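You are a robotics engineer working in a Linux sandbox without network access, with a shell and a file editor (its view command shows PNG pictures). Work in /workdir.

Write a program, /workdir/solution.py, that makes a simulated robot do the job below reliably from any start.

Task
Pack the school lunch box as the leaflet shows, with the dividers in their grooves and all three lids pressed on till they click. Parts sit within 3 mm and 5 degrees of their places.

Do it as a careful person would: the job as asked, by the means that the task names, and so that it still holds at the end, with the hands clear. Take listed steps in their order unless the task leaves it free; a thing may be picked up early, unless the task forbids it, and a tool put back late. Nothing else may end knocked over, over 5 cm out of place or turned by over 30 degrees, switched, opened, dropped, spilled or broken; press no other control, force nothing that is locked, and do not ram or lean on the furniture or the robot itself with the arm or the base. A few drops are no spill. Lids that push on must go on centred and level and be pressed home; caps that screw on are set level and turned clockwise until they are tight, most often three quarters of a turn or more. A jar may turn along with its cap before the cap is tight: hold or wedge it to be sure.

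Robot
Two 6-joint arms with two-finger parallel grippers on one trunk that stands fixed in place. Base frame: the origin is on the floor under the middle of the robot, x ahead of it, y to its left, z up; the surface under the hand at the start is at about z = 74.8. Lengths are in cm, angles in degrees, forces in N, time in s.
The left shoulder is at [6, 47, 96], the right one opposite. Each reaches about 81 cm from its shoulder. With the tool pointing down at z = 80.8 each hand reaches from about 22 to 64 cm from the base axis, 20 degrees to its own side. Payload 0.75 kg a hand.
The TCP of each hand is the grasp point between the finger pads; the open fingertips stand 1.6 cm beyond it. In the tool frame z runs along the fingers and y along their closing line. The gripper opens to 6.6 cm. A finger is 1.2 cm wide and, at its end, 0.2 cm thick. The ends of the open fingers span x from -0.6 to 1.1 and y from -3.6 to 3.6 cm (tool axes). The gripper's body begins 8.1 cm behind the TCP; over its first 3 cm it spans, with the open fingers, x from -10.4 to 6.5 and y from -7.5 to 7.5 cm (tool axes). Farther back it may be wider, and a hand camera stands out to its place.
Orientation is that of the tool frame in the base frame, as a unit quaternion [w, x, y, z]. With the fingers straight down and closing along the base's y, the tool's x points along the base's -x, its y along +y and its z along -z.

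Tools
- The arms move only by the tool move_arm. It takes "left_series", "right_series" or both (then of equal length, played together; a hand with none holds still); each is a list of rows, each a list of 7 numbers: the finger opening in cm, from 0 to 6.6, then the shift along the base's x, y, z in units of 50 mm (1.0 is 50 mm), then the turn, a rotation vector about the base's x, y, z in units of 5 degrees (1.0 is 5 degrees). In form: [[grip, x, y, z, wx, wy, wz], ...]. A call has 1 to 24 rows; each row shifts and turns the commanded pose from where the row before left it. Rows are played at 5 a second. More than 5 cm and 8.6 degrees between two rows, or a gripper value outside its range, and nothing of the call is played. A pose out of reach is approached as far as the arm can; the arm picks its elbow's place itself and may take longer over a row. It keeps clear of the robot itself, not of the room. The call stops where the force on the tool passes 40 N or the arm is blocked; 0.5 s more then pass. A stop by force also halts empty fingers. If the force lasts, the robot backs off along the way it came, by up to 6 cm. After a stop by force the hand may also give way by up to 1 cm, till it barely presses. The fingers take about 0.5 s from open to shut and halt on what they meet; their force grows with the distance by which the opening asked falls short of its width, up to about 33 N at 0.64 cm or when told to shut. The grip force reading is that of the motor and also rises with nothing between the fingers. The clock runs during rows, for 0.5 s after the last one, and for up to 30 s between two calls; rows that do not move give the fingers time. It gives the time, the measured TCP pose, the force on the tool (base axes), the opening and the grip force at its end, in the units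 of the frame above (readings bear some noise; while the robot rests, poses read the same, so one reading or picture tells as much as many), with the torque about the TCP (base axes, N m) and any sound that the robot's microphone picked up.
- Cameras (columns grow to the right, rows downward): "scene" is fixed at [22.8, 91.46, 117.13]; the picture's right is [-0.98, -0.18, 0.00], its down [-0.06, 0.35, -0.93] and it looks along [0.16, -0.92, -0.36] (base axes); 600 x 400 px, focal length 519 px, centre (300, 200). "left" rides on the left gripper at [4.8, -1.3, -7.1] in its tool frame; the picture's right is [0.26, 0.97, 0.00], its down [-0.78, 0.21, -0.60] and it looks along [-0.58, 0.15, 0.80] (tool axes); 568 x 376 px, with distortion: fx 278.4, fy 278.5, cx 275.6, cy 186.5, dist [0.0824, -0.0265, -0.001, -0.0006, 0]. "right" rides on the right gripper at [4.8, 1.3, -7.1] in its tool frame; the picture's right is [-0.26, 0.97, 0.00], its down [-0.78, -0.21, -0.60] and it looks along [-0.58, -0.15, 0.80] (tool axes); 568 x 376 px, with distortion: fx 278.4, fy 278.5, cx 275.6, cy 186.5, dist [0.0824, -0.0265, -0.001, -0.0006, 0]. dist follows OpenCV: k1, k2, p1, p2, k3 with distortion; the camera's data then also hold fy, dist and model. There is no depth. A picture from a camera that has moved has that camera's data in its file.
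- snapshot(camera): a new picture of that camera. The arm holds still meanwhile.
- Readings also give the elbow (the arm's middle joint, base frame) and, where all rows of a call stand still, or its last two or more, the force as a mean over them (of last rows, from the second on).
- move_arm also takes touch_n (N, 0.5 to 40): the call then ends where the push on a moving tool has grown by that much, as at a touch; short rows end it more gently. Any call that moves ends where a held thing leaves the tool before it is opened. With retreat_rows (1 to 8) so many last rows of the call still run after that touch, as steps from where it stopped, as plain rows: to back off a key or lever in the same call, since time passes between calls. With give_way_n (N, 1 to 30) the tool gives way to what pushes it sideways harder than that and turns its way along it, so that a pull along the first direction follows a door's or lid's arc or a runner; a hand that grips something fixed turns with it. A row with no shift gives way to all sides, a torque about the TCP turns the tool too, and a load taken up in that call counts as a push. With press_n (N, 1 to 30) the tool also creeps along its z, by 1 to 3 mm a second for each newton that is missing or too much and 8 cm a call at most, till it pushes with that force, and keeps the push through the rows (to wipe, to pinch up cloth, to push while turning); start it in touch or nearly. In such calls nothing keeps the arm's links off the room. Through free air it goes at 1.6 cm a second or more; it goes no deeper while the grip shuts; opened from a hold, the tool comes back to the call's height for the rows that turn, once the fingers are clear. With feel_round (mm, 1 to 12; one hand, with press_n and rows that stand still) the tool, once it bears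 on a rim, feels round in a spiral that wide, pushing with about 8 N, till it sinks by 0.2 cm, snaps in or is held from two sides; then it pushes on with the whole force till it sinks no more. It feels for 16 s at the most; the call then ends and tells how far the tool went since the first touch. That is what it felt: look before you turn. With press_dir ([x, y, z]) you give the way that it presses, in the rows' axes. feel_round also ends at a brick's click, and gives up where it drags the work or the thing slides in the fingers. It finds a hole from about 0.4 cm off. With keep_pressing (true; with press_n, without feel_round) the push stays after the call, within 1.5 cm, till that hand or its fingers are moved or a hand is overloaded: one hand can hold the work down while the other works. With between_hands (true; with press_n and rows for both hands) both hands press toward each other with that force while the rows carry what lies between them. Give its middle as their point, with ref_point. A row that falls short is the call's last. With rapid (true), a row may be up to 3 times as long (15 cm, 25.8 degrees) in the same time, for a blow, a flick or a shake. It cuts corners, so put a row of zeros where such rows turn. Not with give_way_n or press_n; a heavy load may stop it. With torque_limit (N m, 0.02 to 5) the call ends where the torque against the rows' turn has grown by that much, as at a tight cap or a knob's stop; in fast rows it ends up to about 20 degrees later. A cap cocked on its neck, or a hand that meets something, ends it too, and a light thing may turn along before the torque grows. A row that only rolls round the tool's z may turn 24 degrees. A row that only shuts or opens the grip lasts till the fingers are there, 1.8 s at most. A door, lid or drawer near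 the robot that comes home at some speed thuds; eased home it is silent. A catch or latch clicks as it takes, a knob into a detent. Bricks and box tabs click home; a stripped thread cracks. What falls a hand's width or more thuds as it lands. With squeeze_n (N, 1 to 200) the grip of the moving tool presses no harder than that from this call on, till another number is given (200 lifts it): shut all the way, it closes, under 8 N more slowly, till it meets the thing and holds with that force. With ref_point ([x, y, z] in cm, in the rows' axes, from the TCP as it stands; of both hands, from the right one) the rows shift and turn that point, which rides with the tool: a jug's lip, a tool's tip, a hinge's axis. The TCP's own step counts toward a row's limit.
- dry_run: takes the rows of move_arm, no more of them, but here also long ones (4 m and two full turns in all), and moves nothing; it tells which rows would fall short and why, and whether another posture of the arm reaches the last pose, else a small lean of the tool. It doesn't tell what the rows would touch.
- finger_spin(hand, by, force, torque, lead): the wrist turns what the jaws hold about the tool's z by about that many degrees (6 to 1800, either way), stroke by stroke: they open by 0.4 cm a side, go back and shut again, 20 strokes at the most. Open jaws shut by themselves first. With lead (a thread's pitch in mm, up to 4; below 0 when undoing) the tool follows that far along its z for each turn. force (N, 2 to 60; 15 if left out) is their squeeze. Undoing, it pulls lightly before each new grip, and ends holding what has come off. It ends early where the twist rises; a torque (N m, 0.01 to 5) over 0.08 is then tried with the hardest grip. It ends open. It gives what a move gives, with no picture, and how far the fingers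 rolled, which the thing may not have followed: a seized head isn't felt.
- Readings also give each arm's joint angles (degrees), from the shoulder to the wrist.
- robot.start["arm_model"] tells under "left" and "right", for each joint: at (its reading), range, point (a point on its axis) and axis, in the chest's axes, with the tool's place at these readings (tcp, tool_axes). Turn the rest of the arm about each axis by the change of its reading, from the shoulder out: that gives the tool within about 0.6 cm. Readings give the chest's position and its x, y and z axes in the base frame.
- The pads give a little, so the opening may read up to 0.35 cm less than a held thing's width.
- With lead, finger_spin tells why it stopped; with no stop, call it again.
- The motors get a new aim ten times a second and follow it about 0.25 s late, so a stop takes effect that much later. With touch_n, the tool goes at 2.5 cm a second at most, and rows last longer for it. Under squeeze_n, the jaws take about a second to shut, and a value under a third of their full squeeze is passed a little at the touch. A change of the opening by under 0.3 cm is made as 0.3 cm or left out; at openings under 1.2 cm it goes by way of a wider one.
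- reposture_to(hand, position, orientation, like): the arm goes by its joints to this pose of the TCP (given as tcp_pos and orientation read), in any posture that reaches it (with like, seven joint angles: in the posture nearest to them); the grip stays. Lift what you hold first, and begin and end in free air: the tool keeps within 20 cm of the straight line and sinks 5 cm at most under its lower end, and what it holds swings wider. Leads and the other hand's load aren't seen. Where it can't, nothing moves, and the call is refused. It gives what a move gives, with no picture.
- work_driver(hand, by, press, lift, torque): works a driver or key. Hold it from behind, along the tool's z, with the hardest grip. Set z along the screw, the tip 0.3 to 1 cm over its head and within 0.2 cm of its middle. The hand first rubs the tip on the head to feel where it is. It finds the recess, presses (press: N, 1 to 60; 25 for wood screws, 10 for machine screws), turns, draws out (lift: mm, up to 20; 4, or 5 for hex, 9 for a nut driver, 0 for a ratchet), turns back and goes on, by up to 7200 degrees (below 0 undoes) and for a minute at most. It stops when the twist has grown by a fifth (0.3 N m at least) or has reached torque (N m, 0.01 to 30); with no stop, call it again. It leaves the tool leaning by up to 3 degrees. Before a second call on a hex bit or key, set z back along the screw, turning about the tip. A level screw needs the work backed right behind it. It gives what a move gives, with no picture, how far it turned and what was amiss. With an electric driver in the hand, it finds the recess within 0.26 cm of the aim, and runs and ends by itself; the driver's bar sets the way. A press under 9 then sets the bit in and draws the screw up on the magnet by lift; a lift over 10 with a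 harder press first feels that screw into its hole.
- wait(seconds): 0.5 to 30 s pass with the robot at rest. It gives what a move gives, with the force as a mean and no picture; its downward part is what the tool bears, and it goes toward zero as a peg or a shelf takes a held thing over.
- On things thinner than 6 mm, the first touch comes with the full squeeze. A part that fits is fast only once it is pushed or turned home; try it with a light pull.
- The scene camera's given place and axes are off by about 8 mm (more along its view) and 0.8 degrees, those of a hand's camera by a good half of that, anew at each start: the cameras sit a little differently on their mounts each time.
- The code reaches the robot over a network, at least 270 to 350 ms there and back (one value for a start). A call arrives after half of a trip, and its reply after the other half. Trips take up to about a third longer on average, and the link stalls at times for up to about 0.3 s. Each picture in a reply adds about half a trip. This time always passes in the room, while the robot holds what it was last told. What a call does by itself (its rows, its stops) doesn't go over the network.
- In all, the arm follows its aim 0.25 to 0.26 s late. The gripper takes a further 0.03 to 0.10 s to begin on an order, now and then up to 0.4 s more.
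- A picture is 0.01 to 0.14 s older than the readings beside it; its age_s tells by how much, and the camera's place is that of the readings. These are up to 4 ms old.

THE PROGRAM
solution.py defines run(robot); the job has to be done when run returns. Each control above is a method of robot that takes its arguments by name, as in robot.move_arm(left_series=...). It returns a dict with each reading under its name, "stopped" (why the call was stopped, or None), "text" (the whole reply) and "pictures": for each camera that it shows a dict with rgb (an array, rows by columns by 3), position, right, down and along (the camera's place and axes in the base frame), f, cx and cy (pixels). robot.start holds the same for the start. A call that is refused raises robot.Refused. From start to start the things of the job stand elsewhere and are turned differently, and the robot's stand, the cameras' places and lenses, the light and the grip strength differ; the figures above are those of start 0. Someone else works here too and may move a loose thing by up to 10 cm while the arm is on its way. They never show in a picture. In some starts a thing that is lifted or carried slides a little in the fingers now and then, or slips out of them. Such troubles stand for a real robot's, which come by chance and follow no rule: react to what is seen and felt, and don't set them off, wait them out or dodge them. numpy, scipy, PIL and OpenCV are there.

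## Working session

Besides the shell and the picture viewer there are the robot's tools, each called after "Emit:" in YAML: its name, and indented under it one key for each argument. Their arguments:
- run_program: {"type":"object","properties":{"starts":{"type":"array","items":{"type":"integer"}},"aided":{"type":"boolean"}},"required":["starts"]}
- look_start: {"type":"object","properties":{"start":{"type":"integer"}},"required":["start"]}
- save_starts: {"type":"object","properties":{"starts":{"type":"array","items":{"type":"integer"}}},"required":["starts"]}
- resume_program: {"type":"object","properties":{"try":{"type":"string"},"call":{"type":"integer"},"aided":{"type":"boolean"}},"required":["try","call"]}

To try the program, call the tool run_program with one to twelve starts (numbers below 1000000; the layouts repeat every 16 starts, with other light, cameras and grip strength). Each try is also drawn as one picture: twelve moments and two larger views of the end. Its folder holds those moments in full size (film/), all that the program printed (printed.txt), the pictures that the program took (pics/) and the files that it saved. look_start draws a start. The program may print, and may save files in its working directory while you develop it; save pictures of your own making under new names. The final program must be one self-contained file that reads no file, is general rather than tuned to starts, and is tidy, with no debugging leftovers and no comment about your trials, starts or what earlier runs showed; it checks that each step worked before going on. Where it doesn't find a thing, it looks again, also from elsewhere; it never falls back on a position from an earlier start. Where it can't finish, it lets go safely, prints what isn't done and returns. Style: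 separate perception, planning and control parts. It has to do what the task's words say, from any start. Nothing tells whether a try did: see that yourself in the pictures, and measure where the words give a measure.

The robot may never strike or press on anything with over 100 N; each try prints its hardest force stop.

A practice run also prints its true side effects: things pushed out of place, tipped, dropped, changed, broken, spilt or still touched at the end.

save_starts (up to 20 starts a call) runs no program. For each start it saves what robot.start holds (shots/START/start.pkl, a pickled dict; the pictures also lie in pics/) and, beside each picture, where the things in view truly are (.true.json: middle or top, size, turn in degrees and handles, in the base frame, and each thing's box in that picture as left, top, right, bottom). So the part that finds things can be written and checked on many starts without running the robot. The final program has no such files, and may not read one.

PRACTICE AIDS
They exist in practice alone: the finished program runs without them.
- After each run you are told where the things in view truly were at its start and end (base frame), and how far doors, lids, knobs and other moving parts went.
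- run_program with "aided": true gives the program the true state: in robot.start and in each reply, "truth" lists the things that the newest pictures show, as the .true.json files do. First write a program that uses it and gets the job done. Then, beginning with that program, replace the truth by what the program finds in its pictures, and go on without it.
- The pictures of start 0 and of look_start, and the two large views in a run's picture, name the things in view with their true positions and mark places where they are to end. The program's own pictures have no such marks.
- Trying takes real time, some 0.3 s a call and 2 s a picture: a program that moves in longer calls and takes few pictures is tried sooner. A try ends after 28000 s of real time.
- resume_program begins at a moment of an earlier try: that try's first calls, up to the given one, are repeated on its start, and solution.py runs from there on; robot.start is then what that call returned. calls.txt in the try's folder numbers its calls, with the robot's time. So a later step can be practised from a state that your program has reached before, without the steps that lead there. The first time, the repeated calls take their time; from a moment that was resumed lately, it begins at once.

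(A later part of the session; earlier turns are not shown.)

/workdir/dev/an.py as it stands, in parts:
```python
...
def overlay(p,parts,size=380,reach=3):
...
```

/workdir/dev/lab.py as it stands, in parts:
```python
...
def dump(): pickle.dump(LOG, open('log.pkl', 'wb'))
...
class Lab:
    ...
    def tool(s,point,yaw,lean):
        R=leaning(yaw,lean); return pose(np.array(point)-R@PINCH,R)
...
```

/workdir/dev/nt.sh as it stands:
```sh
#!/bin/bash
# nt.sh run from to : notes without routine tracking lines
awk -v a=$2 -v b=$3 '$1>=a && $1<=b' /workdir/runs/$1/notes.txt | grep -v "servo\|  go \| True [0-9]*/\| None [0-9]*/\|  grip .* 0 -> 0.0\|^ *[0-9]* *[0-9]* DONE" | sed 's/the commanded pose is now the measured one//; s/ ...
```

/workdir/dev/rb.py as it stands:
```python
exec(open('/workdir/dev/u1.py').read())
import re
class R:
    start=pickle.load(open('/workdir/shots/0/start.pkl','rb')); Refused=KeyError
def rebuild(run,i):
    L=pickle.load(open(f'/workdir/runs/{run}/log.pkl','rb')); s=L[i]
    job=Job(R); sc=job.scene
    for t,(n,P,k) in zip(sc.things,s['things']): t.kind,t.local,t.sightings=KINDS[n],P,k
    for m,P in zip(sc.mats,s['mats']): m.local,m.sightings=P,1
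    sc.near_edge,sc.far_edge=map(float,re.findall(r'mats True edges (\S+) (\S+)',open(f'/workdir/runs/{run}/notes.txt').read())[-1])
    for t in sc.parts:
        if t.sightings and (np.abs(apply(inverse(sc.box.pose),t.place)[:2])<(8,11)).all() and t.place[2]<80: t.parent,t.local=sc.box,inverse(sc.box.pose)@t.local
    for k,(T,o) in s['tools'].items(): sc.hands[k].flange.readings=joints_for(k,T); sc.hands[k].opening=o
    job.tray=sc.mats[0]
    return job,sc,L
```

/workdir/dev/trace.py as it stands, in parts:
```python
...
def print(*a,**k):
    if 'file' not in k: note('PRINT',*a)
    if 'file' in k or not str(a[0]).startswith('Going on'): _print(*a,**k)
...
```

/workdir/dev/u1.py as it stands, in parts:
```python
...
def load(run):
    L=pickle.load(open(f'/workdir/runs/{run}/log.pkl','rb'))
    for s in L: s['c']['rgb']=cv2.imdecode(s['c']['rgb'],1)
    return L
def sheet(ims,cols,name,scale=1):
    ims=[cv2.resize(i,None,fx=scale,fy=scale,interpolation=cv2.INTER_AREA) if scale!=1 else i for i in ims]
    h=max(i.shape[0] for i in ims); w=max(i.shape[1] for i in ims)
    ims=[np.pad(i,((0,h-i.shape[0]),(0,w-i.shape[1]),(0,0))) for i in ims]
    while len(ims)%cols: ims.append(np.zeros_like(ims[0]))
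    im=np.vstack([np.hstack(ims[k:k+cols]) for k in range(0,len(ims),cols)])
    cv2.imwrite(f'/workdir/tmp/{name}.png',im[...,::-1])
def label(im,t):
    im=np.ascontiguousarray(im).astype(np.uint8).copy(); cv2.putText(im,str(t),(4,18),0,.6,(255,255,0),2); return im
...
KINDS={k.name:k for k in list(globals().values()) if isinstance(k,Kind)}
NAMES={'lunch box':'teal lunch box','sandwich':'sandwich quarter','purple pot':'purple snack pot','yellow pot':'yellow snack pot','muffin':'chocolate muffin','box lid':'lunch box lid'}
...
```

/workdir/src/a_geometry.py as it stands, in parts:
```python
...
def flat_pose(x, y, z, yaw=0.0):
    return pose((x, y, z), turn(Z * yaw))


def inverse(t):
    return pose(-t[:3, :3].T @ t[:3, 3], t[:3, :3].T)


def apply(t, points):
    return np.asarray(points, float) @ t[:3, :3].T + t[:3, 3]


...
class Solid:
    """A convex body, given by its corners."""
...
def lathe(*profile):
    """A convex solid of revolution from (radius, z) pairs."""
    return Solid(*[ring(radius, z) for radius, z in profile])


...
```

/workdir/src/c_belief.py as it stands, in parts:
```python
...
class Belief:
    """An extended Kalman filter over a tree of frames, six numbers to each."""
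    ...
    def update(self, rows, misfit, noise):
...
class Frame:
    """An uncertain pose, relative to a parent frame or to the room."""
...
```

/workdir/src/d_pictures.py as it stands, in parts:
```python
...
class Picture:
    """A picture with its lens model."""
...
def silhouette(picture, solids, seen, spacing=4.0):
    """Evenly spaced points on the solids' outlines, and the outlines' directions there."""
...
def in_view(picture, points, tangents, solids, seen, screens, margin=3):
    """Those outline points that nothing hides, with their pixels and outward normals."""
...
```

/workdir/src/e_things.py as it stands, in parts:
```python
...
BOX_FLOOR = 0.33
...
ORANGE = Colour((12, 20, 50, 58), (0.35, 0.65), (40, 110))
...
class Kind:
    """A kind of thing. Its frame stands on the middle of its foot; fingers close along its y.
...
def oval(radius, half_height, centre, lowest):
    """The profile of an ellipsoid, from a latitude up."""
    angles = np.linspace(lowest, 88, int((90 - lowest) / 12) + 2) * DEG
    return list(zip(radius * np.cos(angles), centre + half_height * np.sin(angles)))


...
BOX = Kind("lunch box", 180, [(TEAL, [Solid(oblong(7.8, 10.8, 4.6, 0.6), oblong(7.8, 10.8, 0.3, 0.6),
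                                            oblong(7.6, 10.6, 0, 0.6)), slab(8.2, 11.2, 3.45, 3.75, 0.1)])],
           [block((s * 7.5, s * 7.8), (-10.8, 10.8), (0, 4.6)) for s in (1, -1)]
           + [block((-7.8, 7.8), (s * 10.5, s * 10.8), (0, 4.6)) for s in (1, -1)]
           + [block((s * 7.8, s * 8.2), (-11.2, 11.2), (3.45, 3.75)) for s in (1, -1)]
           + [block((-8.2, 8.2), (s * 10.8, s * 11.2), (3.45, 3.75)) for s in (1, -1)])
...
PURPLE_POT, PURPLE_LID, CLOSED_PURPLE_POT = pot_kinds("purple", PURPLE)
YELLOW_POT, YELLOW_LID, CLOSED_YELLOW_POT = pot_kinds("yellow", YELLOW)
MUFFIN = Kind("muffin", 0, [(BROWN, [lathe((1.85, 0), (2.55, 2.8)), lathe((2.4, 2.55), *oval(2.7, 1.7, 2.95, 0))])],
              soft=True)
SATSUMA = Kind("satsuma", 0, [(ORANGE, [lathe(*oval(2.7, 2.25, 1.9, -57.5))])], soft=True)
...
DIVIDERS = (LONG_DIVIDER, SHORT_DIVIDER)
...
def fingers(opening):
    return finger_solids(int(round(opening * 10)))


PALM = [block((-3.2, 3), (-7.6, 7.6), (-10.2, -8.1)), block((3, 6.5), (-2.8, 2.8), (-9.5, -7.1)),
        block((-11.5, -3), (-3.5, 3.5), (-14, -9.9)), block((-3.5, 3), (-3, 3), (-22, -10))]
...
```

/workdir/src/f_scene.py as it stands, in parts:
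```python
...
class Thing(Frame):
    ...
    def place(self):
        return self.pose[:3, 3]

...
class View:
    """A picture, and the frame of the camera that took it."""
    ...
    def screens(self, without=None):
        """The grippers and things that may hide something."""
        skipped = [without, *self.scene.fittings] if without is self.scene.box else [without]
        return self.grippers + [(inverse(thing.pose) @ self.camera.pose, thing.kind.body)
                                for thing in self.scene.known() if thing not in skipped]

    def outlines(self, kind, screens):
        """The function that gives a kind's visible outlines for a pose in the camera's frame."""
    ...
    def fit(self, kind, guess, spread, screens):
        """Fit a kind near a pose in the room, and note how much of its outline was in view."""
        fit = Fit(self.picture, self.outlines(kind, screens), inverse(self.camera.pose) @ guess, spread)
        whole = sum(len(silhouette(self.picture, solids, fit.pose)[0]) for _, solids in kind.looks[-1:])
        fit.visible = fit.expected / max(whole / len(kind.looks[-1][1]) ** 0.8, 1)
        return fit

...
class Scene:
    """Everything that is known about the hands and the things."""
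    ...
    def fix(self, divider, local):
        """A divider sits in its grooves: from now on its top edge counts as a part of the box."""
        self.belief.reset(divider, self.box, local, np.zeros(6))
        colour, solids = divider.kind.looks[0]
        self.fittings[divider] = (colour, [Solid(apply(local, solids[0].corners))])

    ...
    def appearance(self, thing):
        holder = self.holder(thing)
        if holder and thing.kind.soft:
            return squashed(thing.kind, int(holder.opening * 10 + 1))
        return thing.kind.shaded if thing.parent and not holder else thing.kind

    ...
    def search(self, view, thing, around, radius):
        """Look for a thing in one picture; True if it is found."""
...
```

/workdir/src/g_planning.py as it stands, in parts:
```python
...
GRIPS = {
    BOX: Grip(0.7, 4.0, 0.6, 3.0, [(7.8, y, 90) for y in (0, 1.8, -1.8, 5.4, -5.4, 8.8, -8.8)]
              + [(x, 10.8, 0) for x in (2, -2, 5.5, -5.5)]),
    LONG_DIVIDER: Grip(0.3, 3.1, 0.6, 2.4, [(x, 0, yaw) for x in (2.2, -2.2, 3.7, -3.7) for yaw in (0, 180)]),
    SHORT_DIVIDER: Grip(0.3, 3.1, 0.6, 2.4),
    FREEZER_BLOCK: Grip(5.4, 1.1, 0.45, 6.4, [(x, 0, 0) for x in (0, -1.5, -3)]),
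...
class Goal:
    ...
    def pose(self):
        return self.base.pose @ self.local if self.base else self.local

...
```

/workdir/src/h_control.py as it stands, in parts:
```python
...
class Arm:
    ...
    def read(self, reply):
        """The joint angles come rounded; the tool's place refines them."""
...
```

View /workdir/tmp/a.png

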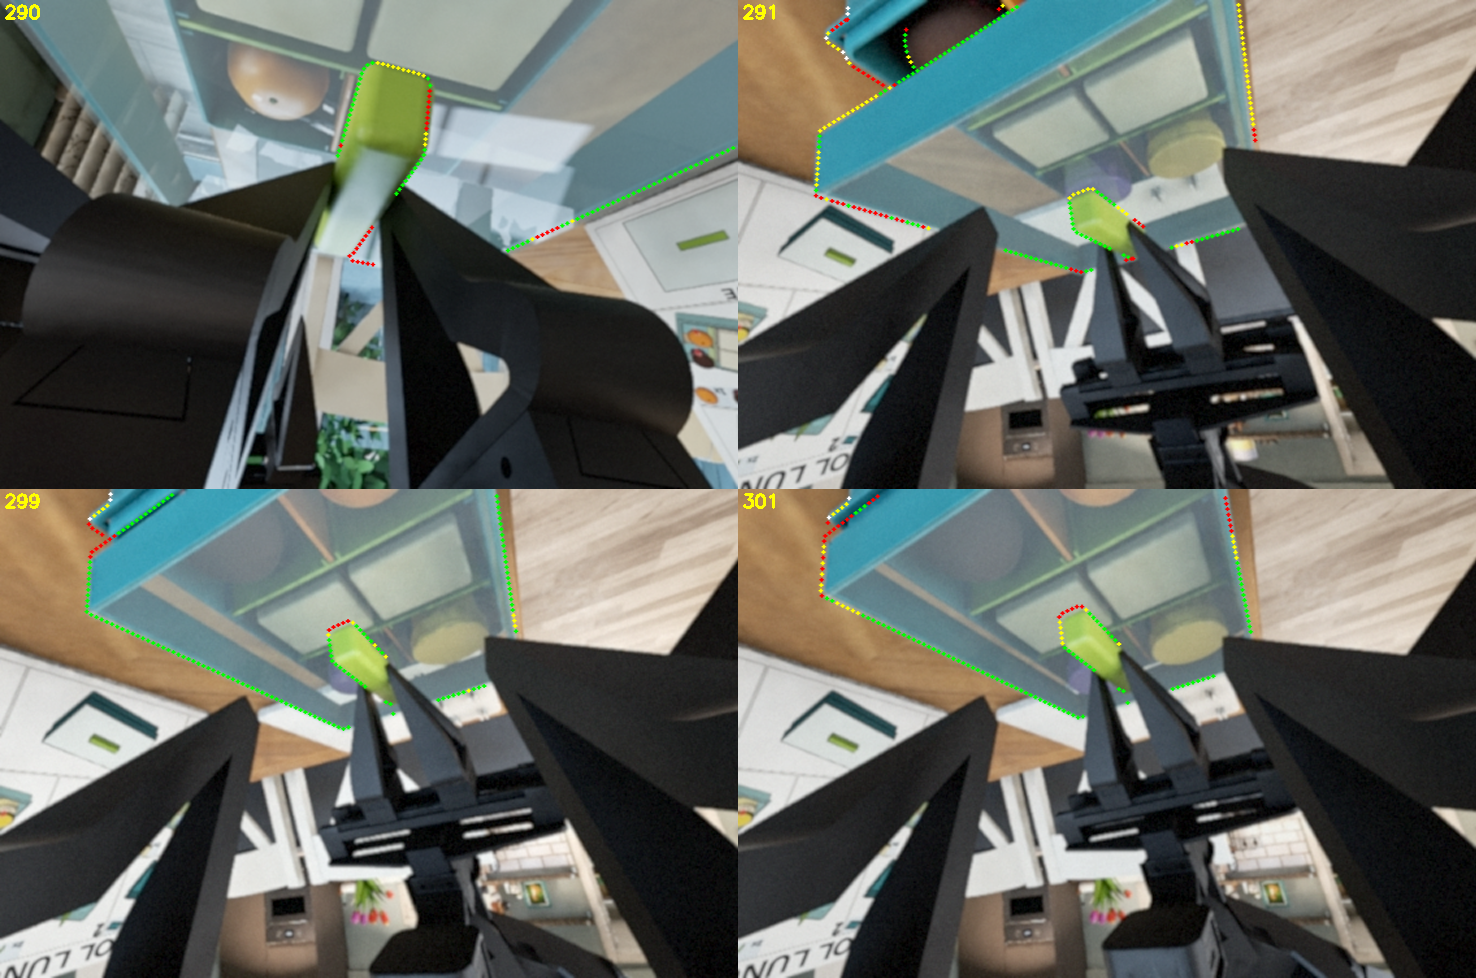

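```bash
cd /workdir; for d in runs/01[567]_*; do awk -v d=${d##*/} '/  seat (left|right)/{f=1;n=0;next} f&&/ r box lid| l box lid/{n++; last=$0} f&&/LETGO|!! seat/{split(last,a,"true"); print d, n, ($0~/LETGO/?"ok":"FAIL"), substr(a[2],1,90); f=0}' $d/notes.txt; done; bash dev/nt.sh 017_start49 560 624 150 | head -30; sed -n 1,29p src/e_things.py; cat dev/ed.py
```

```text
016_start32 4 ok  [-0.1  0.   6.6] foot 3.8 y-89 t1 est [ 0.02 -0.16  6.65] y-89.9 t0.4
016_start34 2 ok  [0.1 0.  6.8] foot 4.0 y-91 t1 est [-0.06 -0.04  6.62] y-90.0 t0.1
016_start36 4 ok  [0.  0.  6.6] foot 3.9 y-89 t1 est [ 0.08 -0.18  6.57] y-89.5 t0.7
016_start37 4 ok  [-0.   0.   6.5] foot 3.9 y-88 t0 est [ 0.01 -0.03  6.34] y-90.1 t0.9
016_start38 2 ok  [0.  0.  6.6] foot 3.9 y-90 t1 est [-0.1   0.03  6.56] y-89.8 t0.5
016_start39 4 FAIL  [ 0.3 -0.1  7.1] foot 4.6 y-89 t0 est [ 0.28 -0.04  7.08] y-89.3 t0.6
016_start39 4 ok  [ 0.  -0.1  6.8] foot 3.8 y-90 t2 est [-0.02 -0.17  6.76] y-90.0 t0.7
016_start43 2 ok  [ 0.  -0.   6.5] foot 3.8 y-90 t1 est [-0.04 -0.05  6.46] y-90.1 t0.1
017_start45 2 ok  [0.1 0.  6.7] foot 3.9 y-92 t1 est [-0.02  0.09  6.53] y-90.1 t0.2
017_start46 2 ok  [0.  0.  6.6] foot 3.8 y-89 t1 est [0.06 0.03 6.47] y-90.0 t1.7
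017_start47 2 ok  [ 0.2 -0.1  7. ] foot 4.3 y-90 t1 est [ 0.06 -0.1   6.7 ] y-89.8 t1.1
017_start48 2 ok  [0.  0.  6.6] foot 3.8 y-90 t1 est [ 0.01 -0.    6.42] y-89.7 t0.0
017_start49 2 ok  [ 0.3 -0.1  6.9] foot 4.3 y-90 t1 est [ 0.16 -0.01  6.82] y-90.1 t0.5
017_start49 2 ok  [0.1 0.1 6.5] foot 3.9 y-90 t0 est [ 0.01 -0.05  6.43] y-90.1 t0.3
017_start54 4 FAIL  [ 0.09 -0.3   7.1 ] foot 4.4 y-87 t1 est [ 0.11 -0.35  7.08] y-89.3 t0.2
017_start54 2 ok  [ 0.  -0.   6.5] foot 3.9 y-88 t1 est [ 0.03 -0.17  6.52] y-90.1 t0.3
017_start57 2 ok  [0.  0.  6.6] foot 4.0 y-91 t1 est [-0.06  0.02  6.55] y-90.4 t1.2
017_start59 4 FAIL  [0.4 0.2 7.1] foot 4.6 y-89 t0 est [0.26 0.03 6.9 ] y-89.7 t0.4
017_start59 2 ok  [0.1 0.2 7. ] foot 4.3 y-89 t1 est [0.1  0.06 6.76] y-89.5 t0.5
 570 1910 INSPECT lunch box true [46.7, 14.1] 0 est [47.51 14.36] 0.6
 578 1934 seat left goal[0. 0. 3.9] right
 578 1934 LETGO box lid fall 0.00 true [ 0.3 -0.1 6.9] foot 4.3 y-90 t1 est [ 0.15 -0.01 6.82] y-90.0 t0.5
 584 1954 INSPECT box lid true [0.1 0. 6.4] foot 3.9 y-90 t0 est [-0.06 -0.41 6.47] y-90.0 t0.1
 584 1954 take box lid <left c1.1 at[0.05 0. ] y0 l20 t0,180>
 592 1978 grip left 0 -> 1.55 21.9
 593 1980 set_down left goal[0. 0. 3.9] 1.3
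 600 2002 seat left goal[0. 0. 3.9] right
 600 2002 LETGO box lid fall 0.00 true [0.1 0.1 6.5] foot 3.9 y-90 t0 est [ 0.01 -0.05 6.45] y-90.1 t0.3
 608 2030 INSPECT box lid true [0. 0.1 6.4] foot 3.9 y-90 t0 est [-0.08 0. 6.52] y-90.0 t0.4
 608 2030 press box lid [10,15,20,26]
 616 2050 push 10 [47.83 14.19 85.69]
 618 2054 REPLY heard: snap
 618 2054 push 15 [47.71 14.27 85.57]
 623 2070 INSPECT box lid true [0. 0. 6.3] foot 3.8 y-90 t0 est [-0.14 -0.14 6.4 ] y-90.0 t0.3
 624 2075 PRINT The lunch box is packed and closed.
 624 2075 END real 2071 cpu 149 pictures 319


# =============================================================================
# Perception: what the things and the grippers look like
# =============================================================================
TABLE = 74.8
BOX_FLOOR = 0.33
MAT_HEIGHT = 1.2
MAT_HALF = (14.5, 13.5)
POT_LID_SEAT = 4.47

TEAL = Colour((150, 165, 198, 207), (0.12, 0.28), (8, 20))
PALE_TEAL = Colour((150, 165, 205, 215), (0.08, 0.18), (8, 20))
BLUE = Colour((194, 203, 228, 240), (0.15, 0.35), (20, 40))
PURPLE = Colour((232, 248, 300, 325), (0.1, 0.3), (8, 20))
YELLOW = Colour((34, 43, 64, 72), (0.15, 0.35), (25, 50))
GREEN = Colour((56, 64, 105, 130), (0.15, 0.35), (15, 30))
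ORANGE = Colour((12, 20, 50, 58), (0.35, 0.65), (40, 110))
CREAM = Colour((15, 28, 66, 80), (-1, 0, 0.35, 0.6), (70, 150))
BROWN = Colour((-50, -35, 18, 28), (0.12, 0.3), (0, 5, 130, 230))
WOOD = Colour((8, 16, 38, 46), (0.25, 0.4), (15, 30))
GREY = Colour((-200, -190, 190, 200), (-1, 0, 0.2, 0.38), (10, 25))
BLACK = Colour((-200, -190, 190, 200), (-1, 0, 1, 2), (-1, 0, 70, 130))


def pale_on_blue(hsv):
    """A soft test for thin marks that are paler than the blue round them."""
    white = hsv[..., 2] * (1 - hsv[..., 1])
    ground = cv2.morphologyEx(white, cv2.MORPH_OPEN, np.ones((9, 9)))
def sub(path, old, new, count=1):
    path='/workdir/src/'+[f for f in __import__('os').listdir('/workdir/src') if f.startswith(path)][0]
    s=open(path).read()
    assert s.count(old)>=1, (path, old)
    assert count!=1 or s.count(old)==1, (path, old, s.count(old))
    open(path,'w').write(s.replace(old,new))
def cut(path, start, end, new=''):
    path='/workdir/src/'+[f for f in __import__('os').listdir('/workdir/src') if f.startswith(path)][0]
    s=open(path).read(); assert s.count(start)==1,(start,s.count(start)); a=s.index(start); b=s.index(end,a+1) if end else len(s)
    open(path,'w').write(s[:a]+new+s[b:])
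```

```bash
cd /workdir; cat > dev/b8.py <<'E'
# overlay of a held thing: b8.py RUN kind pics...
exec(open('/workdir/dev/rb.py').read())
ims=[]
for i in map(int,sys.argv[3:]):
    job,sc,L=rebuild(sys.argv[1],i); s=L[i]; s['c']['rgb']=cv2.imdecode(s['c']['rgb'],1); p=Picture(s['c'])
    t=[t for t in sc.things if t.kind.name==sys.argv[2]][0]
    h=min(sc.hands.values(),key=lambda h:np.linalg.norm(h.tool.pose[:3,3]-t.place))
    if np.linalg.norm(h.tool.pose[:3,3]-t.middle)<4 and h.opening<GRIPS[t.kind].width+.1: h.held=t
    cam=Frame(Belief(),None,s['cam'],np.zeros(6)); v=View(sc,p,cam)
    v.grippers=[(inverse(T)@s['cam'],fingers(o)+PALM*(k!=s['side'])) for k,(T,o) in s['tools'].items()]
    ims.append(label(overlay(p,v.outlines(sc.appearance(t),v.screens(t))(inverse(s['cam'])@t.pose)),i))
sheet(ims,3,'a')
E
python dev/b8.py 017_start45 satsuma 265 267 272 273 274 275 && echo ok
```

```text
ok
```

```bash
cd /workdir; sed -n 60,196p src/d_pictures.py
```

```text
    def mask(self, colour):
        if colour not in self.masks:
            self.masks[colour] = colour(self.hsv).astype(np.float32)
        return self.masks[colour]


def sample(image, pixels):
    """An image's values between its pixels."""
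    spots = pixels.reshape(len(pixels), -1, 2).astype(np.float32)
    values = cv2.remap(image, spots[..., 0], spots[..., 1], cv2.INTER_LINEAR, borderMode=cv2.BORDER_REPLICATE)
    return values.reshape(pixels.shape[:-1] + image.shape[2:])


def hidden(rays, depths, screens):
    """Which rays meet a screen before that depth. A screen is (the camera's pose in its frame, solids)."""
    result = np.zeros(rays.shape[:-1], bool)
    for camera, solids in screens:
        directions = rays @ camera[:3, :3].T
        for solid in solids:
            result |= solid.entry(camera[:3, 3], directions) < depths
    return result


def silhouette(picture, solids, seen, spacing=4.0):
    """Evenly spaced points on the solids' outlines, and the outlines' directions there."""
    points, tangents = [np.zeros((0, 3))], [np.zeros((0, 3))]
    for solid in solids:
        corners = apply(seen, solid.corners)
        flat = corners[:, :2] / np.maximum(corners[:, 2:], 0.5)
        order = cv2.convexHull(flat.astype(np.float32), returnPoints=False).ravel()
        a, b = order, np.roll(order, -1)
        ahead = (corners[a, 2] > 0.5) & (corners[b, 2] > 0.5)
        if not ahead.any():
            continue
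        a, b = a[ahead], b[ahead]
        lengths = np.linalg.norm(flat[a] - flat[b], axis=1) * picture.focal[0]
        ends = np.cumsum(lengths)
        at = np.arange(spacing / 2, min(ends[-1], 2e4), spacing)
        edge = np.searchsorted(ends, at)
        share = 1 - (ends[edge] - at) / lengths[edge]
        a, b = a[edge], b[edge]
        share = share * corners[a, 2] / (share * corners[a, 2] + (1 - share) * corners[b, 2])
        tangents.append(solid.corners[b] - solid.corners[a])
        points.append(solid.corners[a] + share[:, None] * tangents[-1])
    return np.vstack(points), np.vstack(tangents)


def in_view(picture, points, tangents, solids, seen, screens, margin=3):
    """Those outline points that nothing hides, with their pixels and outward normals."""
    ahead = apply(seen, points)
    pixels = picture.pixels(ahead)
    along = picture.pixels(apply(seen, points + 1e-3 * tangents)) - pixels
    normals = np.c_[along[:, 1], -along[:, 0]] / (np.linalg.norm(along, axis=1, keepdims=True) + 1e-12)
    keep = np.flatnonzero(picture.inside(pixels, margin))
    beyond = picture.rays(pixels[keep, None] + normals[keep, None] * np.array([[0.7], [3.0]]))
    keep = keep[~hidden(beyond, np.inf, [(inverse(seen), solids)]).any(1)]
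    around = picture.rays(pixels[keep, None] + 4 * np.array([[1, 0], [-1, 0], [0, 1], [0, -1]]))
    keep = keep[~hidden(around, ahead[keep, 2:] - 0.15, screens).any(1)]
    return points[keep], pixels[keep], normals[keep]


def find_edges(picture, colour, pixels, normals, reach):
    """How far along each normal the colour ends, to a fraction of a pixel; nan where it doesn't."""
    offsets = np.arange(-reach - 3, reach + 3.01)
    line = pixels[:, None] + normals[:, None] * offsets[:, None]
    like, tones = sample(picture.mask(colour), line), sample(picture.tones, line)
    inner, outer = np.maximum(like[:, :-6], like[:, 1:-5]), np.minimum(like[:, 6:], like[:, 5:-1])
    step = np.linalg.norm(tones[:, 1:-5] + tones[:, 2:-4] - tones[:, 5:-1] - tones[:, 4:-2], axis=-1) / 2
    score = step / (step + 1.2) * np.sqrt(inner) * (1 - 0.65 * outer)
    best = np.argmax(score * (1 - 0.35 * np.abs(offsets[3:-3]) / reach), 1)
    edge = offsets[3:-3][best]
    across = np.arange(-3, 3.01, 0.5)
    beside = np.c_[-normals[:, 1], normals[:, 0]][:, None, None] * np.array([[-1.2], [0], [1.2]])
    for _ in range(2):
        line = pixels[:, None] + normals[:, None] * (edge[:, None] + across)[..., None]
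        shades = sample(picture.rgb, line[:, :, None] + beside).mean(2)
        near, far = shades[:, 1:4].mean(1, keepdims=True), shades[:, -4:-1].mean(1, keepdims=True)
        cover = ((shades - far) * (near - far)).sum(-1) / (((near - far) ** 2).sum(-1) + 1e-6)
        edge = edge + np.clip(np.clip(cover, 0, 1)[:, 2:-2].sum(1) / 2 - 2.25, -1, 1)
    return np.where(score[np.arange(len(best)), best] > 0.25, edge, np.nan)


def edge_slopes(picture, seen, points, normals):
    """How far outline points move along their normals for a step of the pose."""
    pixels = picture.pixels(apply(seen, points))
    moved = [picture.pixels(apply(seen @ nudge(1e-3 * step), points)) for step in np.eye(6)]
    return np.stack([((other - pixels) * normals).sum(1) * 1e3 for other in moved], 1)


class Fit:
    """The pose, in the camera's frame, at which outlines best lie on the edges of their colours.

    outlines(pose) lists a colour, points, pixels and normals for each part in view.
    Where glare has washed the colour out, no edge is expected."""

    def __init__(self, picture, outlines, guess, spread):
        self.pose, self.expected, self.matched = guess, 0, 0
        self.information, self.pull = np.zeros((6, 6)), np.zeros(6)
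        parts = outlines(guess)
        if sum(len(part[1]) for part in parts) < 8:
            return
        slopes = np.vstack([edge_slopes(picture, guess, points, normals) for _, points, _, normals in parts])
        widest = 2.5 * np.sqrt(np.percentile(((slopes @ spread) * slopes).sum(1), 80))
        prior = np.linalg.inv(spread)
        for reach in [r for r in (36, 26, 18, 12, 8) if r < 1.4 * widest] + [6, 4, 3, 3]:
            self.refine(picture, parts, reach, prior, step_of(inverse(guess) @ self.pose))
            parts = outlines(self.pose)

    def refine(self, picture, parts, reach, prior, so_far):
        self.expected, self.matched = sum(len(part[1]) for part in parts), 0
        if self.expected < 8:
            return
        edges = np.concatenate([find_edges(picture, colour, pixels, normals, reach)
                                for colour, _, pixels, normals in parts])
        slopes = np.vstack([edge_slopes(picture, self.pose, points, normals) for _, points, _, normals in parts])
        washed = sample(picture.glare, np.vstack([pixels - 3 * normals for _, _, pixels, normals in parts])) > 0.5
        self.expected -= int((washed & np.isnan(edges)).sum())
        slopes, edges = slopes[np.isfinite(edges)], edges[np.isfinite(edges)]
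        step, scale = np.zeros(6), max(reach / 4, 0.75)
        for tolerance in np.array([3, 3, 1, 1, 1, 1]) * scale:
            weights = 0.3 / scale ** 2 / (1 + ((edges - slopes @ step) / tolerance) ** 2) ** 2
            self.information = slopes.T @ (slopes * weights[:, None])
            step = np.linalg.solve(self.information + prior, slopes.T @ (weights * edges) - prior @ so_far)
        misses = edges - slopes @ step
        self.pose, self.pull = self.pose @ nudge(step), slopes.T @ (weights * misses)
        self.matched = int((np.abs(misses) < 1.5).sum())

    @property
    def share(self):
        return self.matched / max(self.expected, 1)

    def measurement(self, guess):
        """Rows and values of unit noise that measure the step from a guess to the true pose."""
        values, vectors = np.linalg.eigh(self.information)
        roots, vectors = np.sqrt(values[values > 1e-4]), vectors[:, values > 1e-4]
        rows = (vectors * roots).T
        return rows, rows @ step_of(inverse(guess) @ self.pose) + vectors.T @ self.pull / roots
```

View /workdir/tmp/a.png

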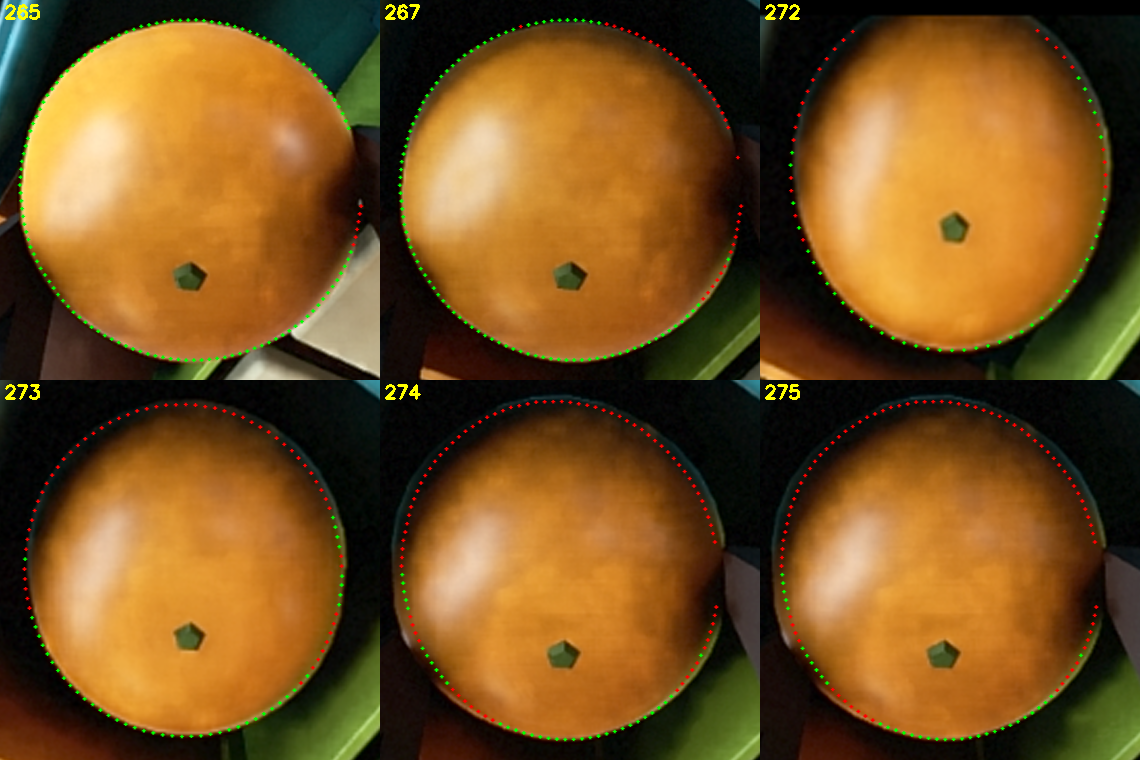

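```bash
cd /workdir; cat > dev/st.py <<'E'
import re,sys,glob,numpy as np,collections
np.set_printoptions(precision=2,suppress=True,linewidth=200)
D=collections.defaultdict(list)
for a in sys.argv[1:]:
  for f in sorted(glob.glob(f'/workdir/runs/{a}*/notes.txt')):
    for l in open(f):
        m=re.search(r'INSPECT (.*?) true \[(.*?)\] .*est \[(.*?)\]',l)
        if m and m[1]!='lunch box':
            t,e=np.array(m[2].split(),float),np.array(m[3].split(),float)
            if abs(t[0])<8 and abs(t[1])<11 and np.linalg.norm(e-t)<1.5: D[m[1]].append((e-t,f[14:25],l.split()[0]))
for k,v in D.items():
    E=np.array([x[0] for x in v]); r=np.linalg.norm(E[:,:2],axis=1); w=np.argsort(-r)[:3]
    print(f'{k:18s} n{len(E):3d} mean',E.mean(0),'sd',E.std(0),'worst',[(round(float(r[i]),2),v[i][1][2:3]+v[i][1][9:],v[i][2]) for i in w])
E
python dev/st.py 016 017; cat dev/b7.py; sed -n 1,58p src/d_pictures.py
```

```text
long divider       n 45 mean [0.04 0.   0.06] sd [0.12 0.24 0.05] worst [(0.44, '638', '120'), (0.38, '634', '97'), (0.35, '641', '108')]
short divider      n 47 mean [ 0.09  0.02 -0.  ] sd [0.07 0.15 0.02] worst [(0.54, '642', '172'), (0.4, '640', '242'), (0.37, '643', '227')]
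freezer block      n 20 mean [ 0.03  0.   -0.02] sd [0.04 0.04 0.03] worst [(0.1, '745', '182'), (0.09, '754', '187'), (0.09, '635', '206')]
sandwich           n 69 mean [ 0.02 -0.01 -0.03] sd [0.05 0.05 0.06] worst [(0.16, '759', '213'), (0.15, '634', '273'), (0.14, '643', '526')]
purple pot         n 16 mean [ 0.04 -0.01 -0.  ] sd [0.07 0.06 0.04] worst [(0.18, '636', '280'), (0.17, '759', '268'), (0.14, '747', '339')]
yellow pot         n 24 mean [-0.02  0.03  0.01] sd [0.07 0.06 0.05] worst [(0.17, '638', '323'), (0.17, '636', '304'), (0.16, '757', '284')]
purple pot lid     n 30 mean [-0.03  0.01  0.04] sd [0.07 0.06 0.05] worst [(0.19, '757', '366'), (0.18, '638', '343'), (0.16, '636', '326')]
closed purple pot  n 42 mean [-0.02 -0.    0.35] sd [0.06 0.06 0.05] worst [(0.16, '638', '517'), (0.15, '757', '385'), (0.15, '643', '550')]
yellow pot lid     n 30 mean [-0.08  0.    0.05] sd [0.05 0.04 0.07] worst [(0.17, '634', '437'), (0.16, '634', '450'), (0.16, '759', '387')]
closed yellow pot  n 45 mean [-0.07  0.02  0.36] sd [0.06 0.04 0.08] worst [(0.25, '638', '420'), (0.2, '747', '535'), (0.16, '634', '454')]
muffin             n 38 mean [ 0.06 -0.03  0.1 ] sd [0.08 0.06 0.05] worst [(0.26, '643', '480'), (0.24, '643', '597'), (0.2, '638', '475')]
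satsuma            n 33 mean [ 0.02 -0.02  0.23] sd [0.07 0.06 0.08] worst [(0.24, '745', '583'), (0.22, '745', '565'), (0.12, '757', '512')]
box lid            n 31 mean [-0.04 -0.08  0.04] sd [0.07 0.11 0.04] worst [(0.44, '749', '584'), (0.26, '746', '537'), (0.24, '746', '552')]
exec(open('/workdir/dev/an.py').read())
L=pickle.load(open(f'/workdir/runs/{sys.argv[1]}/log.pkl','rb')); name=sys.argv[2]; tn=sys.argv[3] if len(sys.argv)>3 else name
last=None
for i,s in enumerate(L):
    T=sorted([tuple(t['centre']) for t in s['truth'].get(tn,[])])
    E=[(tuple(np.round(P[:3,3]*2)/2),round(yaw_of(P)/3)*3,k>0) for n,P,k in s['things'] if n==name]
    if (T,E)!=last: print(i,s['call'],s['side'][0],T,[(list(map(float,a)),b,c) for a,b,c in E])
    last=(T,E)


# =============================================================================
# Perception: fitting outlines to pictures
# =============================================================================
class Colour:
    """A soft test of hue, saturation and brightness: each rises, holds and falls over four values."""

    def __init__(self, hue, saturation, brightness):
        self.limits = [hue] + [tuple(limits) + (300, 301)[:4 - len(limits)] for limits in (saturation, brightness)]

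    def __call__(self, hsv):
        middle = np.mean(self.limits[0])
        hue = wrap(hsv[..., 0] - middle) + middle
        hue, saturation, brightness = [np.interp(value, limits, [0, 1, 1, 0]) for value, limits
                                       in zip((hue, hsv[..., 1], hsv[..., 2]), self.limits)]
        return np.maximum(hue, np.interp(hsv[..., 1], [0.05, 0.12], [1, 0])) * saturation * brightness


class Picture:
    """A picture with its lens model."""

    def __init__(self, data):
        self.data = data
        self.rgb = np.asarray(data["rgb"])[..., :3].astype(np.float32)
        self.size = np.array(self.rgb.shape[1::-1])
        self.focal = np.array([data["f"], data.get("fy", data["f"])], float)
        self.centre = np.array([data["cx"], data["cy"]], float) - 0.5
        self.lens = np.array(data.get("dist", np.zeros(5)), float)
        u, _, vt = np.linalg.svd(np.stack([data["right"], data["down"], data["along"]], 1))
        self.given = pose(data["position"], u @ vt)
        smooth = cv2.GaussianBlur(self.rgb, (0, 0), 0.8)
        self.hsv, self.tones = cv2.cvtColor(smooth, cv2.COLOR_RGB2HSV), np.sqrt(smooth)
        palest = smooth.min(-1)
        self.glare = (palest > max(0.93 * np.percentile(palest, 99.5), 200)).astype(np.float32)
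        self.masks = {}

    def pixels(self, points):
        """Where points in the camera's frame show."""
        flat = points[..., :2] / np.maximum(points[..., 2:], 0.05)
        x, y = flat[..., 0], flat[..., 1]
        k1, k2, p1, p2, _ = self.lens
        r2 = np.minimum(x * x + y * y, 2.5)
        gain = 1 + k1 * r2 + k2 * r2 * r2
        bent = np.stack([x * gain + 2 * p1 * x * y + p2 * (r2 + 2 * x * x),
                         y * gain + 2 * p2 * x * y + p1 * (r2 + 2 * y * y)], -1)
        return bent * self.focal + self.centre

    def rays(self, pixels):
        """Directions in the camera's frame, of unit depth."""
        flat = (np.asarray(pixels, float) - self.centre) / self.focal
        depth = np.ones_like(flat[..., :1])
        for _ in range(4):
            flat = flat + (pixels - self.pixels(np.concatenate([flat, depth], -1))) / self.focal / 1.04
        return np.concatenate([flat, depth], -1)

    def inside(self, pixels, margin=3):
        return ((pixels > margin) & (pixels < self.size - 1 - margin)).all(-1)
```

```bash
cd /workdir; cat > dev/sh1.py <<'E'
# collect pictures of a kind standing in the box
exec(open('/workdir/dev/rb.py').read())
import glob
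out=[]
for f in sorted(glob.glob('/workdir/runs/01[67]*/log.pkl')):
    run=f.split('/')[3]; L=pickle.load(open(f,'rb'))
    calls={int(l.split()[0]):l for l in open(f.replace('log.pkl','notes.txt')) if re.search('INSPECT (satsuma|muffin|closed|purple pot t|yellow pot t)',l)}
    for i,s in enumerate(L):
        c=[k for k in calls if 0<=k-s['call']<=3]
        if c and all(o>6 for T,o in s['tools'].values()):
            name=re.search('INSPECT (.*?) true',calls[c[0]])
            if name: out.append((run,i,name[1],c[0],s))
pickle.dump(out,open('/workdir/tmp/sh.pkl','wb')); print(len(out))
E
python dev/sh1.py
cat > dev/sh2.py <<'E'
exec(open('/workdir/dev/rb.py').read())
NAMES.update({'closed purple pot':'purple snack pot','closed yellow pot':'yellow snack pot'})
DATA=pickle.load(open('/workdir/tmp/sh.pkl','rb'))
def setup(s):
    sc=Scene([KINDS[n] for n,_,_ in s['things'][1:]])
    for t,(n,P,k) in zip(sc.things,s['things']): t.local,t.sightings=P,k
    for t in sc.parts:
        if t.sightings and (np.abs(apply(inverse(sc.box.pose),t.place)[:2])<(8,11)).all() and t.place[2]<80: t.parent,t.local=sc.box,inverse(sc.box.pose)@t.local
        if t.kind in DIVIDERS and t.parent: sc.fix(t,t.local)
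    p=Picture({**s['c'],'rgb':cv2.imdecode(s['c']['rgb'],1)})
    v=View(sc,p,Frame(Belief(),None,s['cam'],np.zeros(6)))
    v.grippers=[(inverse(T)@s['cam'],fingers(o)+PALM*(k!=s['side'])) for k,(T,o) in s['tools'].items()]
    f=v.fit(BOX,sc.box.pose,np.diag([.12,.12,.1,.25,.25,.3])**2,v.screens(sc.box))
    if f.share<.6: return None
    sc.box.local=s['cam']@f.pose
    return sc,v
def evaluate(name,variants):
    res={k:[] for k in variants}
    for run,i,n,call,s in DATA:
        if n!=name: continue
        r=setup(s)
        if not r: continue
        sc,v=r; t=[t for t in sc.things if t.kind.name==name][0]
        b=s['truth']['teal lunch box'][0]; x=s['truth'][NAMES.get(name,name)][0]
        if x['tilt']>1: continue
        yaw=b['yaw']+90
        true=apply(inverse(flat_pose(*b['centre'][:2],74.8,yaw)),x['centre'])[:2]
        ray=apply(inverse(sc.box.pose),s['cam'][:3,3])[:2]-true; ray/=np.linalg.norm(ray)
        for k,kind in variants.items():
            g=sc.box.pose@flat_pose(*true,BOX_FLOOR,0)
            f=v.fit(kind,g,np.diag([.2,.2,.02,.1,.1,1])**2,v.screens(t))
            e=(inverse(sc.box.pose)@s['cam']@f.pose)[:2,3]-true
            res[k].append((hash((run,call)),e@ray,ray[0]*e[1]-ray[1]*e[0],*e,f.share,f.expected,f.visible))
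    for k,v in res.items():
        v=np.array(v); ok=(v[:,5]>.55)&(v[:,6]>=20); w=v[ok]
        J=np.array([w[w[:,0]==h,3:5].mean(0) for h in np.unique(w[:,0])]); r=np.linalg.norm(J,axis=1)
        print(f'{name} {k:10s} n{ok.sum()}/{len(v)} radial,lateral mean',w[:,1:3].mean(0),'sd',w[:,1:3].std(0),'share %.2f exp %.0f vis %.2f'%tuple(v[:,5:].mean(0)),'joint rms %.3f'%np.sqrt((r**2).mean()),np.sort(r)[-4:])
E
python - <<'E'
exec(open('/workdir/dev/sh2.py').read())
def outlines(self, kind, screens):
    looks = [(*look, getattr(kind,'lit',-np.inf)) for look in kind.looks]
    if kind is BOX: looks += [(*look, BOX.height - 0.3) for look in self.scene.fittings.values()]
    def parts(seen):
        found = []
        for colour, solids, lowest in looks:
            points, tangents = silhouette(self.picture, solids, seen)
            high = points[:, 2] > lowest
            found.append((colour, *in_view(self.picture, points[high], tangents[high], solids, seen, screens)))
        return [part for part in found if len(part[1])]
    return parts
View.outlines=outlines
def var(k,lit): c=copy.copy(k); c.lit=lit; return c
evaluate('satsuma',{str(l):var(SATSUMA,l) for l in (-9,1.5,2.0,2.4)})
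evaluate('muffin',{str(l):var(MUFFIN,l) for l in (-9,2.4,2.9,3.2)})
evaluate('closed yellow pot',{str(l):var(CLOSED_YELLOW_POT,l) for l in (-9,3.9,4.4)})
evaluate('closed purple pot',{str(l):var(CLOSED_PURPLE_POT,l) for l in (-9,3.9,4.4)})
evaluate('yellow pot',{str(l):var(YELLOW_POT,l) for l in (-9,3.9)})
E
```

```text
415
satsuma -9         n65/66 radial,lateral mean [-0.27  0.01] sd [0.07 0.06] share 0.72 exp 41 vis 0.87 joint rms 0.201 [0.26 0.26 0.26 0.38]
satsuma 1.5        n66/66 radial,lateral mean [-0.26  0.01] sd [0.07 0.06] share 0.92 exp 30 vis 0.64 joint rms 0.190 [0.25 0.25 0.26 0.26]
satsuma 2.0        n66/66 radial,lateral mean [-0.27  0.02] sd [0.07 0.05] share 1.00 exp 24 vis 0.51 joint rms 0.196 [0.26 0.26 0.26 0.27]Traceback (most recent call last):
  File "<stdin>", line 15, in <module>
  File "<string>", line 36, in evaluate
    return sqrt(add.reduce(s, axis=axis, keepdims=keepdims))
                ~~~~~~~~~~^^^^^^^^^^^^^^^^^^^^^^^^^^^^^^^^^
numpy.exceptions.AxisError: axis 1 is out of bounds for array of dimension 1
```

```bash
cd /workdir; cat >> dev/sh2.py <<'E'
def outlines(self, kind, screens):
    looks = [(*look, getattr(kind,'lit',-np.inf)) for look in kind.looks]
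    if kind is BOX: looks += [(*look, BOX.height - 0.3) for look in self.scene.fittings.values()]
    def parts(seen):
        found = []
        for colour, solids, lowest in looks:
            points, tangents = silhouette(self.picture, solids, seen)
            high = points[:, 2] > lowest
            found.append((colour, *in_view(self.picture, points[high], tangents[high], solids, seen, screens)))
        return [part for part in found if len(part[1])]
    return parts
View.outlines=outlines
def var(k,lit): c=copy.copy(k); c.lit=lit; return c
E
python - <<'E'
exec(open('/workdir/dev/sh2.py').read())
def sat(r,h,c,lit): return var(Kind('s',0,[(ORANGE,[lathe(*oval(r,h,c,-57.5))])]),lit)
evaluate('satsuma',{'a':sat(2.7,2.25,2.1,-9),'b':sat(2.7,2.25,2.1,1.7),'c':sat(2.7,2.25,2.15,1.9),'d':sat(2.75,2.2,2.1,1.7)})
evaluate('muffin',{str(l):var(MUFFIN,l) for l in (-9,2.4,2.9)})
evaluate('closed yellow pot',{str(l):var(CLOSED_YELLOW_POT,l) for l in (-9,3.9,4.4)})
evaluate('closed purple pot',{str(l):var(CLOSED_PURPLE_POT,l) for l in (-9,3.9,4.4)})
evaluate('yellow pot',{str(l):var(YELLOW_POT,l) for l in (-9,3.9)})
evaluate('purple pot',{str(l):var(PURPLE_POT,l) for l in (-9,3.9)})
print({n:DATA[-1][4]['truth'][n][0] for n in ('satsuma','chocolate muffin')})
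E
```

```text
satsuma a          n65/66 radial,lateral mean [-0.12  0.01] sd [0.07 0.06] share 0.73 exp 40 vis 0.84 joint rms 0.109 [0.14 0.15 0.15 0.25]
satsuma b          n66/66 radial,lateral mean [-0.12  0.01] sd [0.07 0.06] share 0.92 exp 30 vis 0.64 joint rms 0.101 [0.14 0.14 0.15 0.16]
satsuma c          n66/66 radial,lateral mean [-0.08  0.01] sd [0.07 0.06] share 0.93 exp 30 vis 0.63 joint rms 0.085 [0.12 0.12 0.13 0.13]
satsuma d          n66/66 radial,lateral mean [-0.09  0.01] sd [0.07 0.05] share 0.93 exp 30 vis 0.63 joint rms 0.090 [0.13 0.13 0.13 0.14]
muffin -9         n74/81 radial,lateral mean [-0.2   0.01] sd [0.09 0.07] share 0.87 exp 41 vis 0.80 joint rms 0.183 [0.25 0.25 0.26 0.32]
muffin 2.4        n75/81 radial,lateral mean [-0.21  0.01] sd [0.1  0.07] share 0.93 exp 34 vis 0.65 joint rms 0.189 [0.26 0.26 0.27 0.32]
muffin 2.9        n75/81 radial,lateral mean [-0.21  0.01] sd [0.1  0.06] share 0.93 exp 33 vis 0.65 joint rms 0.189 [0.26 0.26 0.27 0.32]Traceback (most recent call last):
  File "<stdin>", line 5, in <module>
  File "<string>", line 23, in evaluate
IndexError: list index out of range
```

```bash
cd /workdir; sed -i 's/sc,v=r; t=\[t for t in sc.things if t.kind.name==name\]\[0\]/sc,v=r; t=[t for t in sc.things if t.kind.name==name]\n        if not t: continue\n        t=t[0]/' dev/sh2.py; python - <<'E'
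exec(open('/workdir/dev/sh2.py').read())
def up(k,dz,lit,s=1): return var(Kind('s',0,[(c,[Solid(x.corners*[s,s,1]+Z*dz) for x in ss]) for c,ss in k.looks]),lit)
evaluate('satsuma',{'a':up(SATSUMA,.35,2.0),'b':up(SATSUMA,.3,2.1,1.02)})
evaluate('muffin',{'a':up(MUFFIN,.2,2.6),'b':up(MUFFIN,.28,2.7),'c':up(MUFFIN,.2,2.6,1.03)})
for n in ('closed yellow pot','closed purple pot'): evaluate(n,{str(l):var(KINDS[n],l) for l in (-9,3.9,4.4)})
for n in ('yellow pot','purple pot'): evaluate(n,{str(l):var(KINDS[n],l) for l in (-9,3.9)})
print({n:DATA[-1][4]['truth'][n][0] for n in ('satsuma','chocolate muffin')})
E
```

```text
satsuma a          n66/66 radial,lateral mean [-0.    0.01] sd [0.07 0.06] share 0.93 exp 30 vis 0.63 joint rms 0.078 [0.13 0.13 0.13 0.14]
satsuma b          n66/66 radial,lateral mean [0.01 0.02] sd [0.07 0.05] share 0.94 exp 30 vis 0.61 joint rms 0.079 [0.13 0.13 0.13 0.15]
muffin a          n76/81 radial,lateral mean [-0.06  0.01] sd [0.1  0.06] share 0.96 exp 34 vis 0.65 joint rms 0.112 [0.17 0.18 0.21 0.22]
muffin b          n76/81 radial,lateral mean [0.   0.01] sd [0.1  0.06] share 0.95 exp 34 vis 0.65 joint rms 0.103 [0.15 0.17 0.17 0.23]
muffin c          n76/81 radial,lateral mean [0.01 0.02] sd [0.1  0.06] share 0.82 exp 34 vis 0.64 joint rms 0.098 [0.15 0.16 0.17 0.18]
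closed yellow pot -9         n90/90 radial,lateral mean [0.01 0.  ] sd [0.09 0.06] share 0.88 exp 58 vis 0.91 joint rms 0.084 [0.12 0.13 0.17 0.2 ]
closed yellow pot 3.9        n90/90 radial,lateral mean [ 0.01 -0.  ] sd [0.09 0.06] share 0.99 exp 46 vis 0.74 joint rms 0.087 [0.13 0.14 0.16 0.2 ]
closed yellow pot 4.4        n90/90 radial,lateral mean [-0.  0.] sd [0.1  0.06] share 0.99 exp 38 vis 0.61 joint rms 0.086 [0.14 0.15 0.15 0.19]
closed purple pot -9         n89/90 radial,lateral mean [-0.04  0.01] sd [0.08 0.06] share 0.90 exp 51 vis 0.84 joint rms 0.087 [0.13 0.13 0.14 0.18]
closed purple pot 3.9        n89/90 radial,lateral mean [-0.05  0.01] sd [0.08 0.06] share 0.98 exp 42 vis 0.70 joint rms 0.087 [0.13 0.14 0.14 0.18]
closed purple pot 4.4        n87/90 radial,lateral mean [-0.06  0.01] sd [0.08 0.06] share 0.98 exp 35 vis 0.58 joint rms 0.092 [0.13 0.16 0.16 0.19]
yellow pot -9         n48/48 radial,lateral mean [-0.08 -0.02] sd [0.1  0.07] share 0.84 exp 48 vis 0.82 joint rms 0.102 [0.14 0.15 0.17 0.18]
yellow pot 3.9        n47/48 radial,lateral mean [-0.08 -0.02] sd [0.1  0.07] share 0.99 exp 35 vis 0.61 joint rms 0.104 [0.14 0.15 0.18 0.18]
purple pot -9         n32/32 radial,lateral mean [-0.06  0.01] sd [0.1  0.06] share 0.85 exp 44 vis 0.77 joint rms 0.109 [0.16 0.17 0.18 0.2 ]
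purple pot 3.9        n31/32 radial,lateral mean [-0.07  0.01] sd [0.1  0.06] share 0.96 exp 33 vis 0.59 joint rms 0.109 [0.15 0.16 0.18 0.2 ]
{'satsuma': {'name': 'satsuma', 'centre': [38.4, -8.8, 77.2], 'size': [5.4, 5.4, 4.1], 'yaw': -63.0, 'tilt': 0, 'foot_top_z': [75.2, 79.3]}, 'chocolate muffin': {'name': 'chocolate muffin', 'centre': [46.1, -8.8, 77.5], 'size': [5.4, 5.4, 4.7], 'yaw': -84.0, 'tilt': 0, 'foot_top_z': [75.2, 79.9]}}
```

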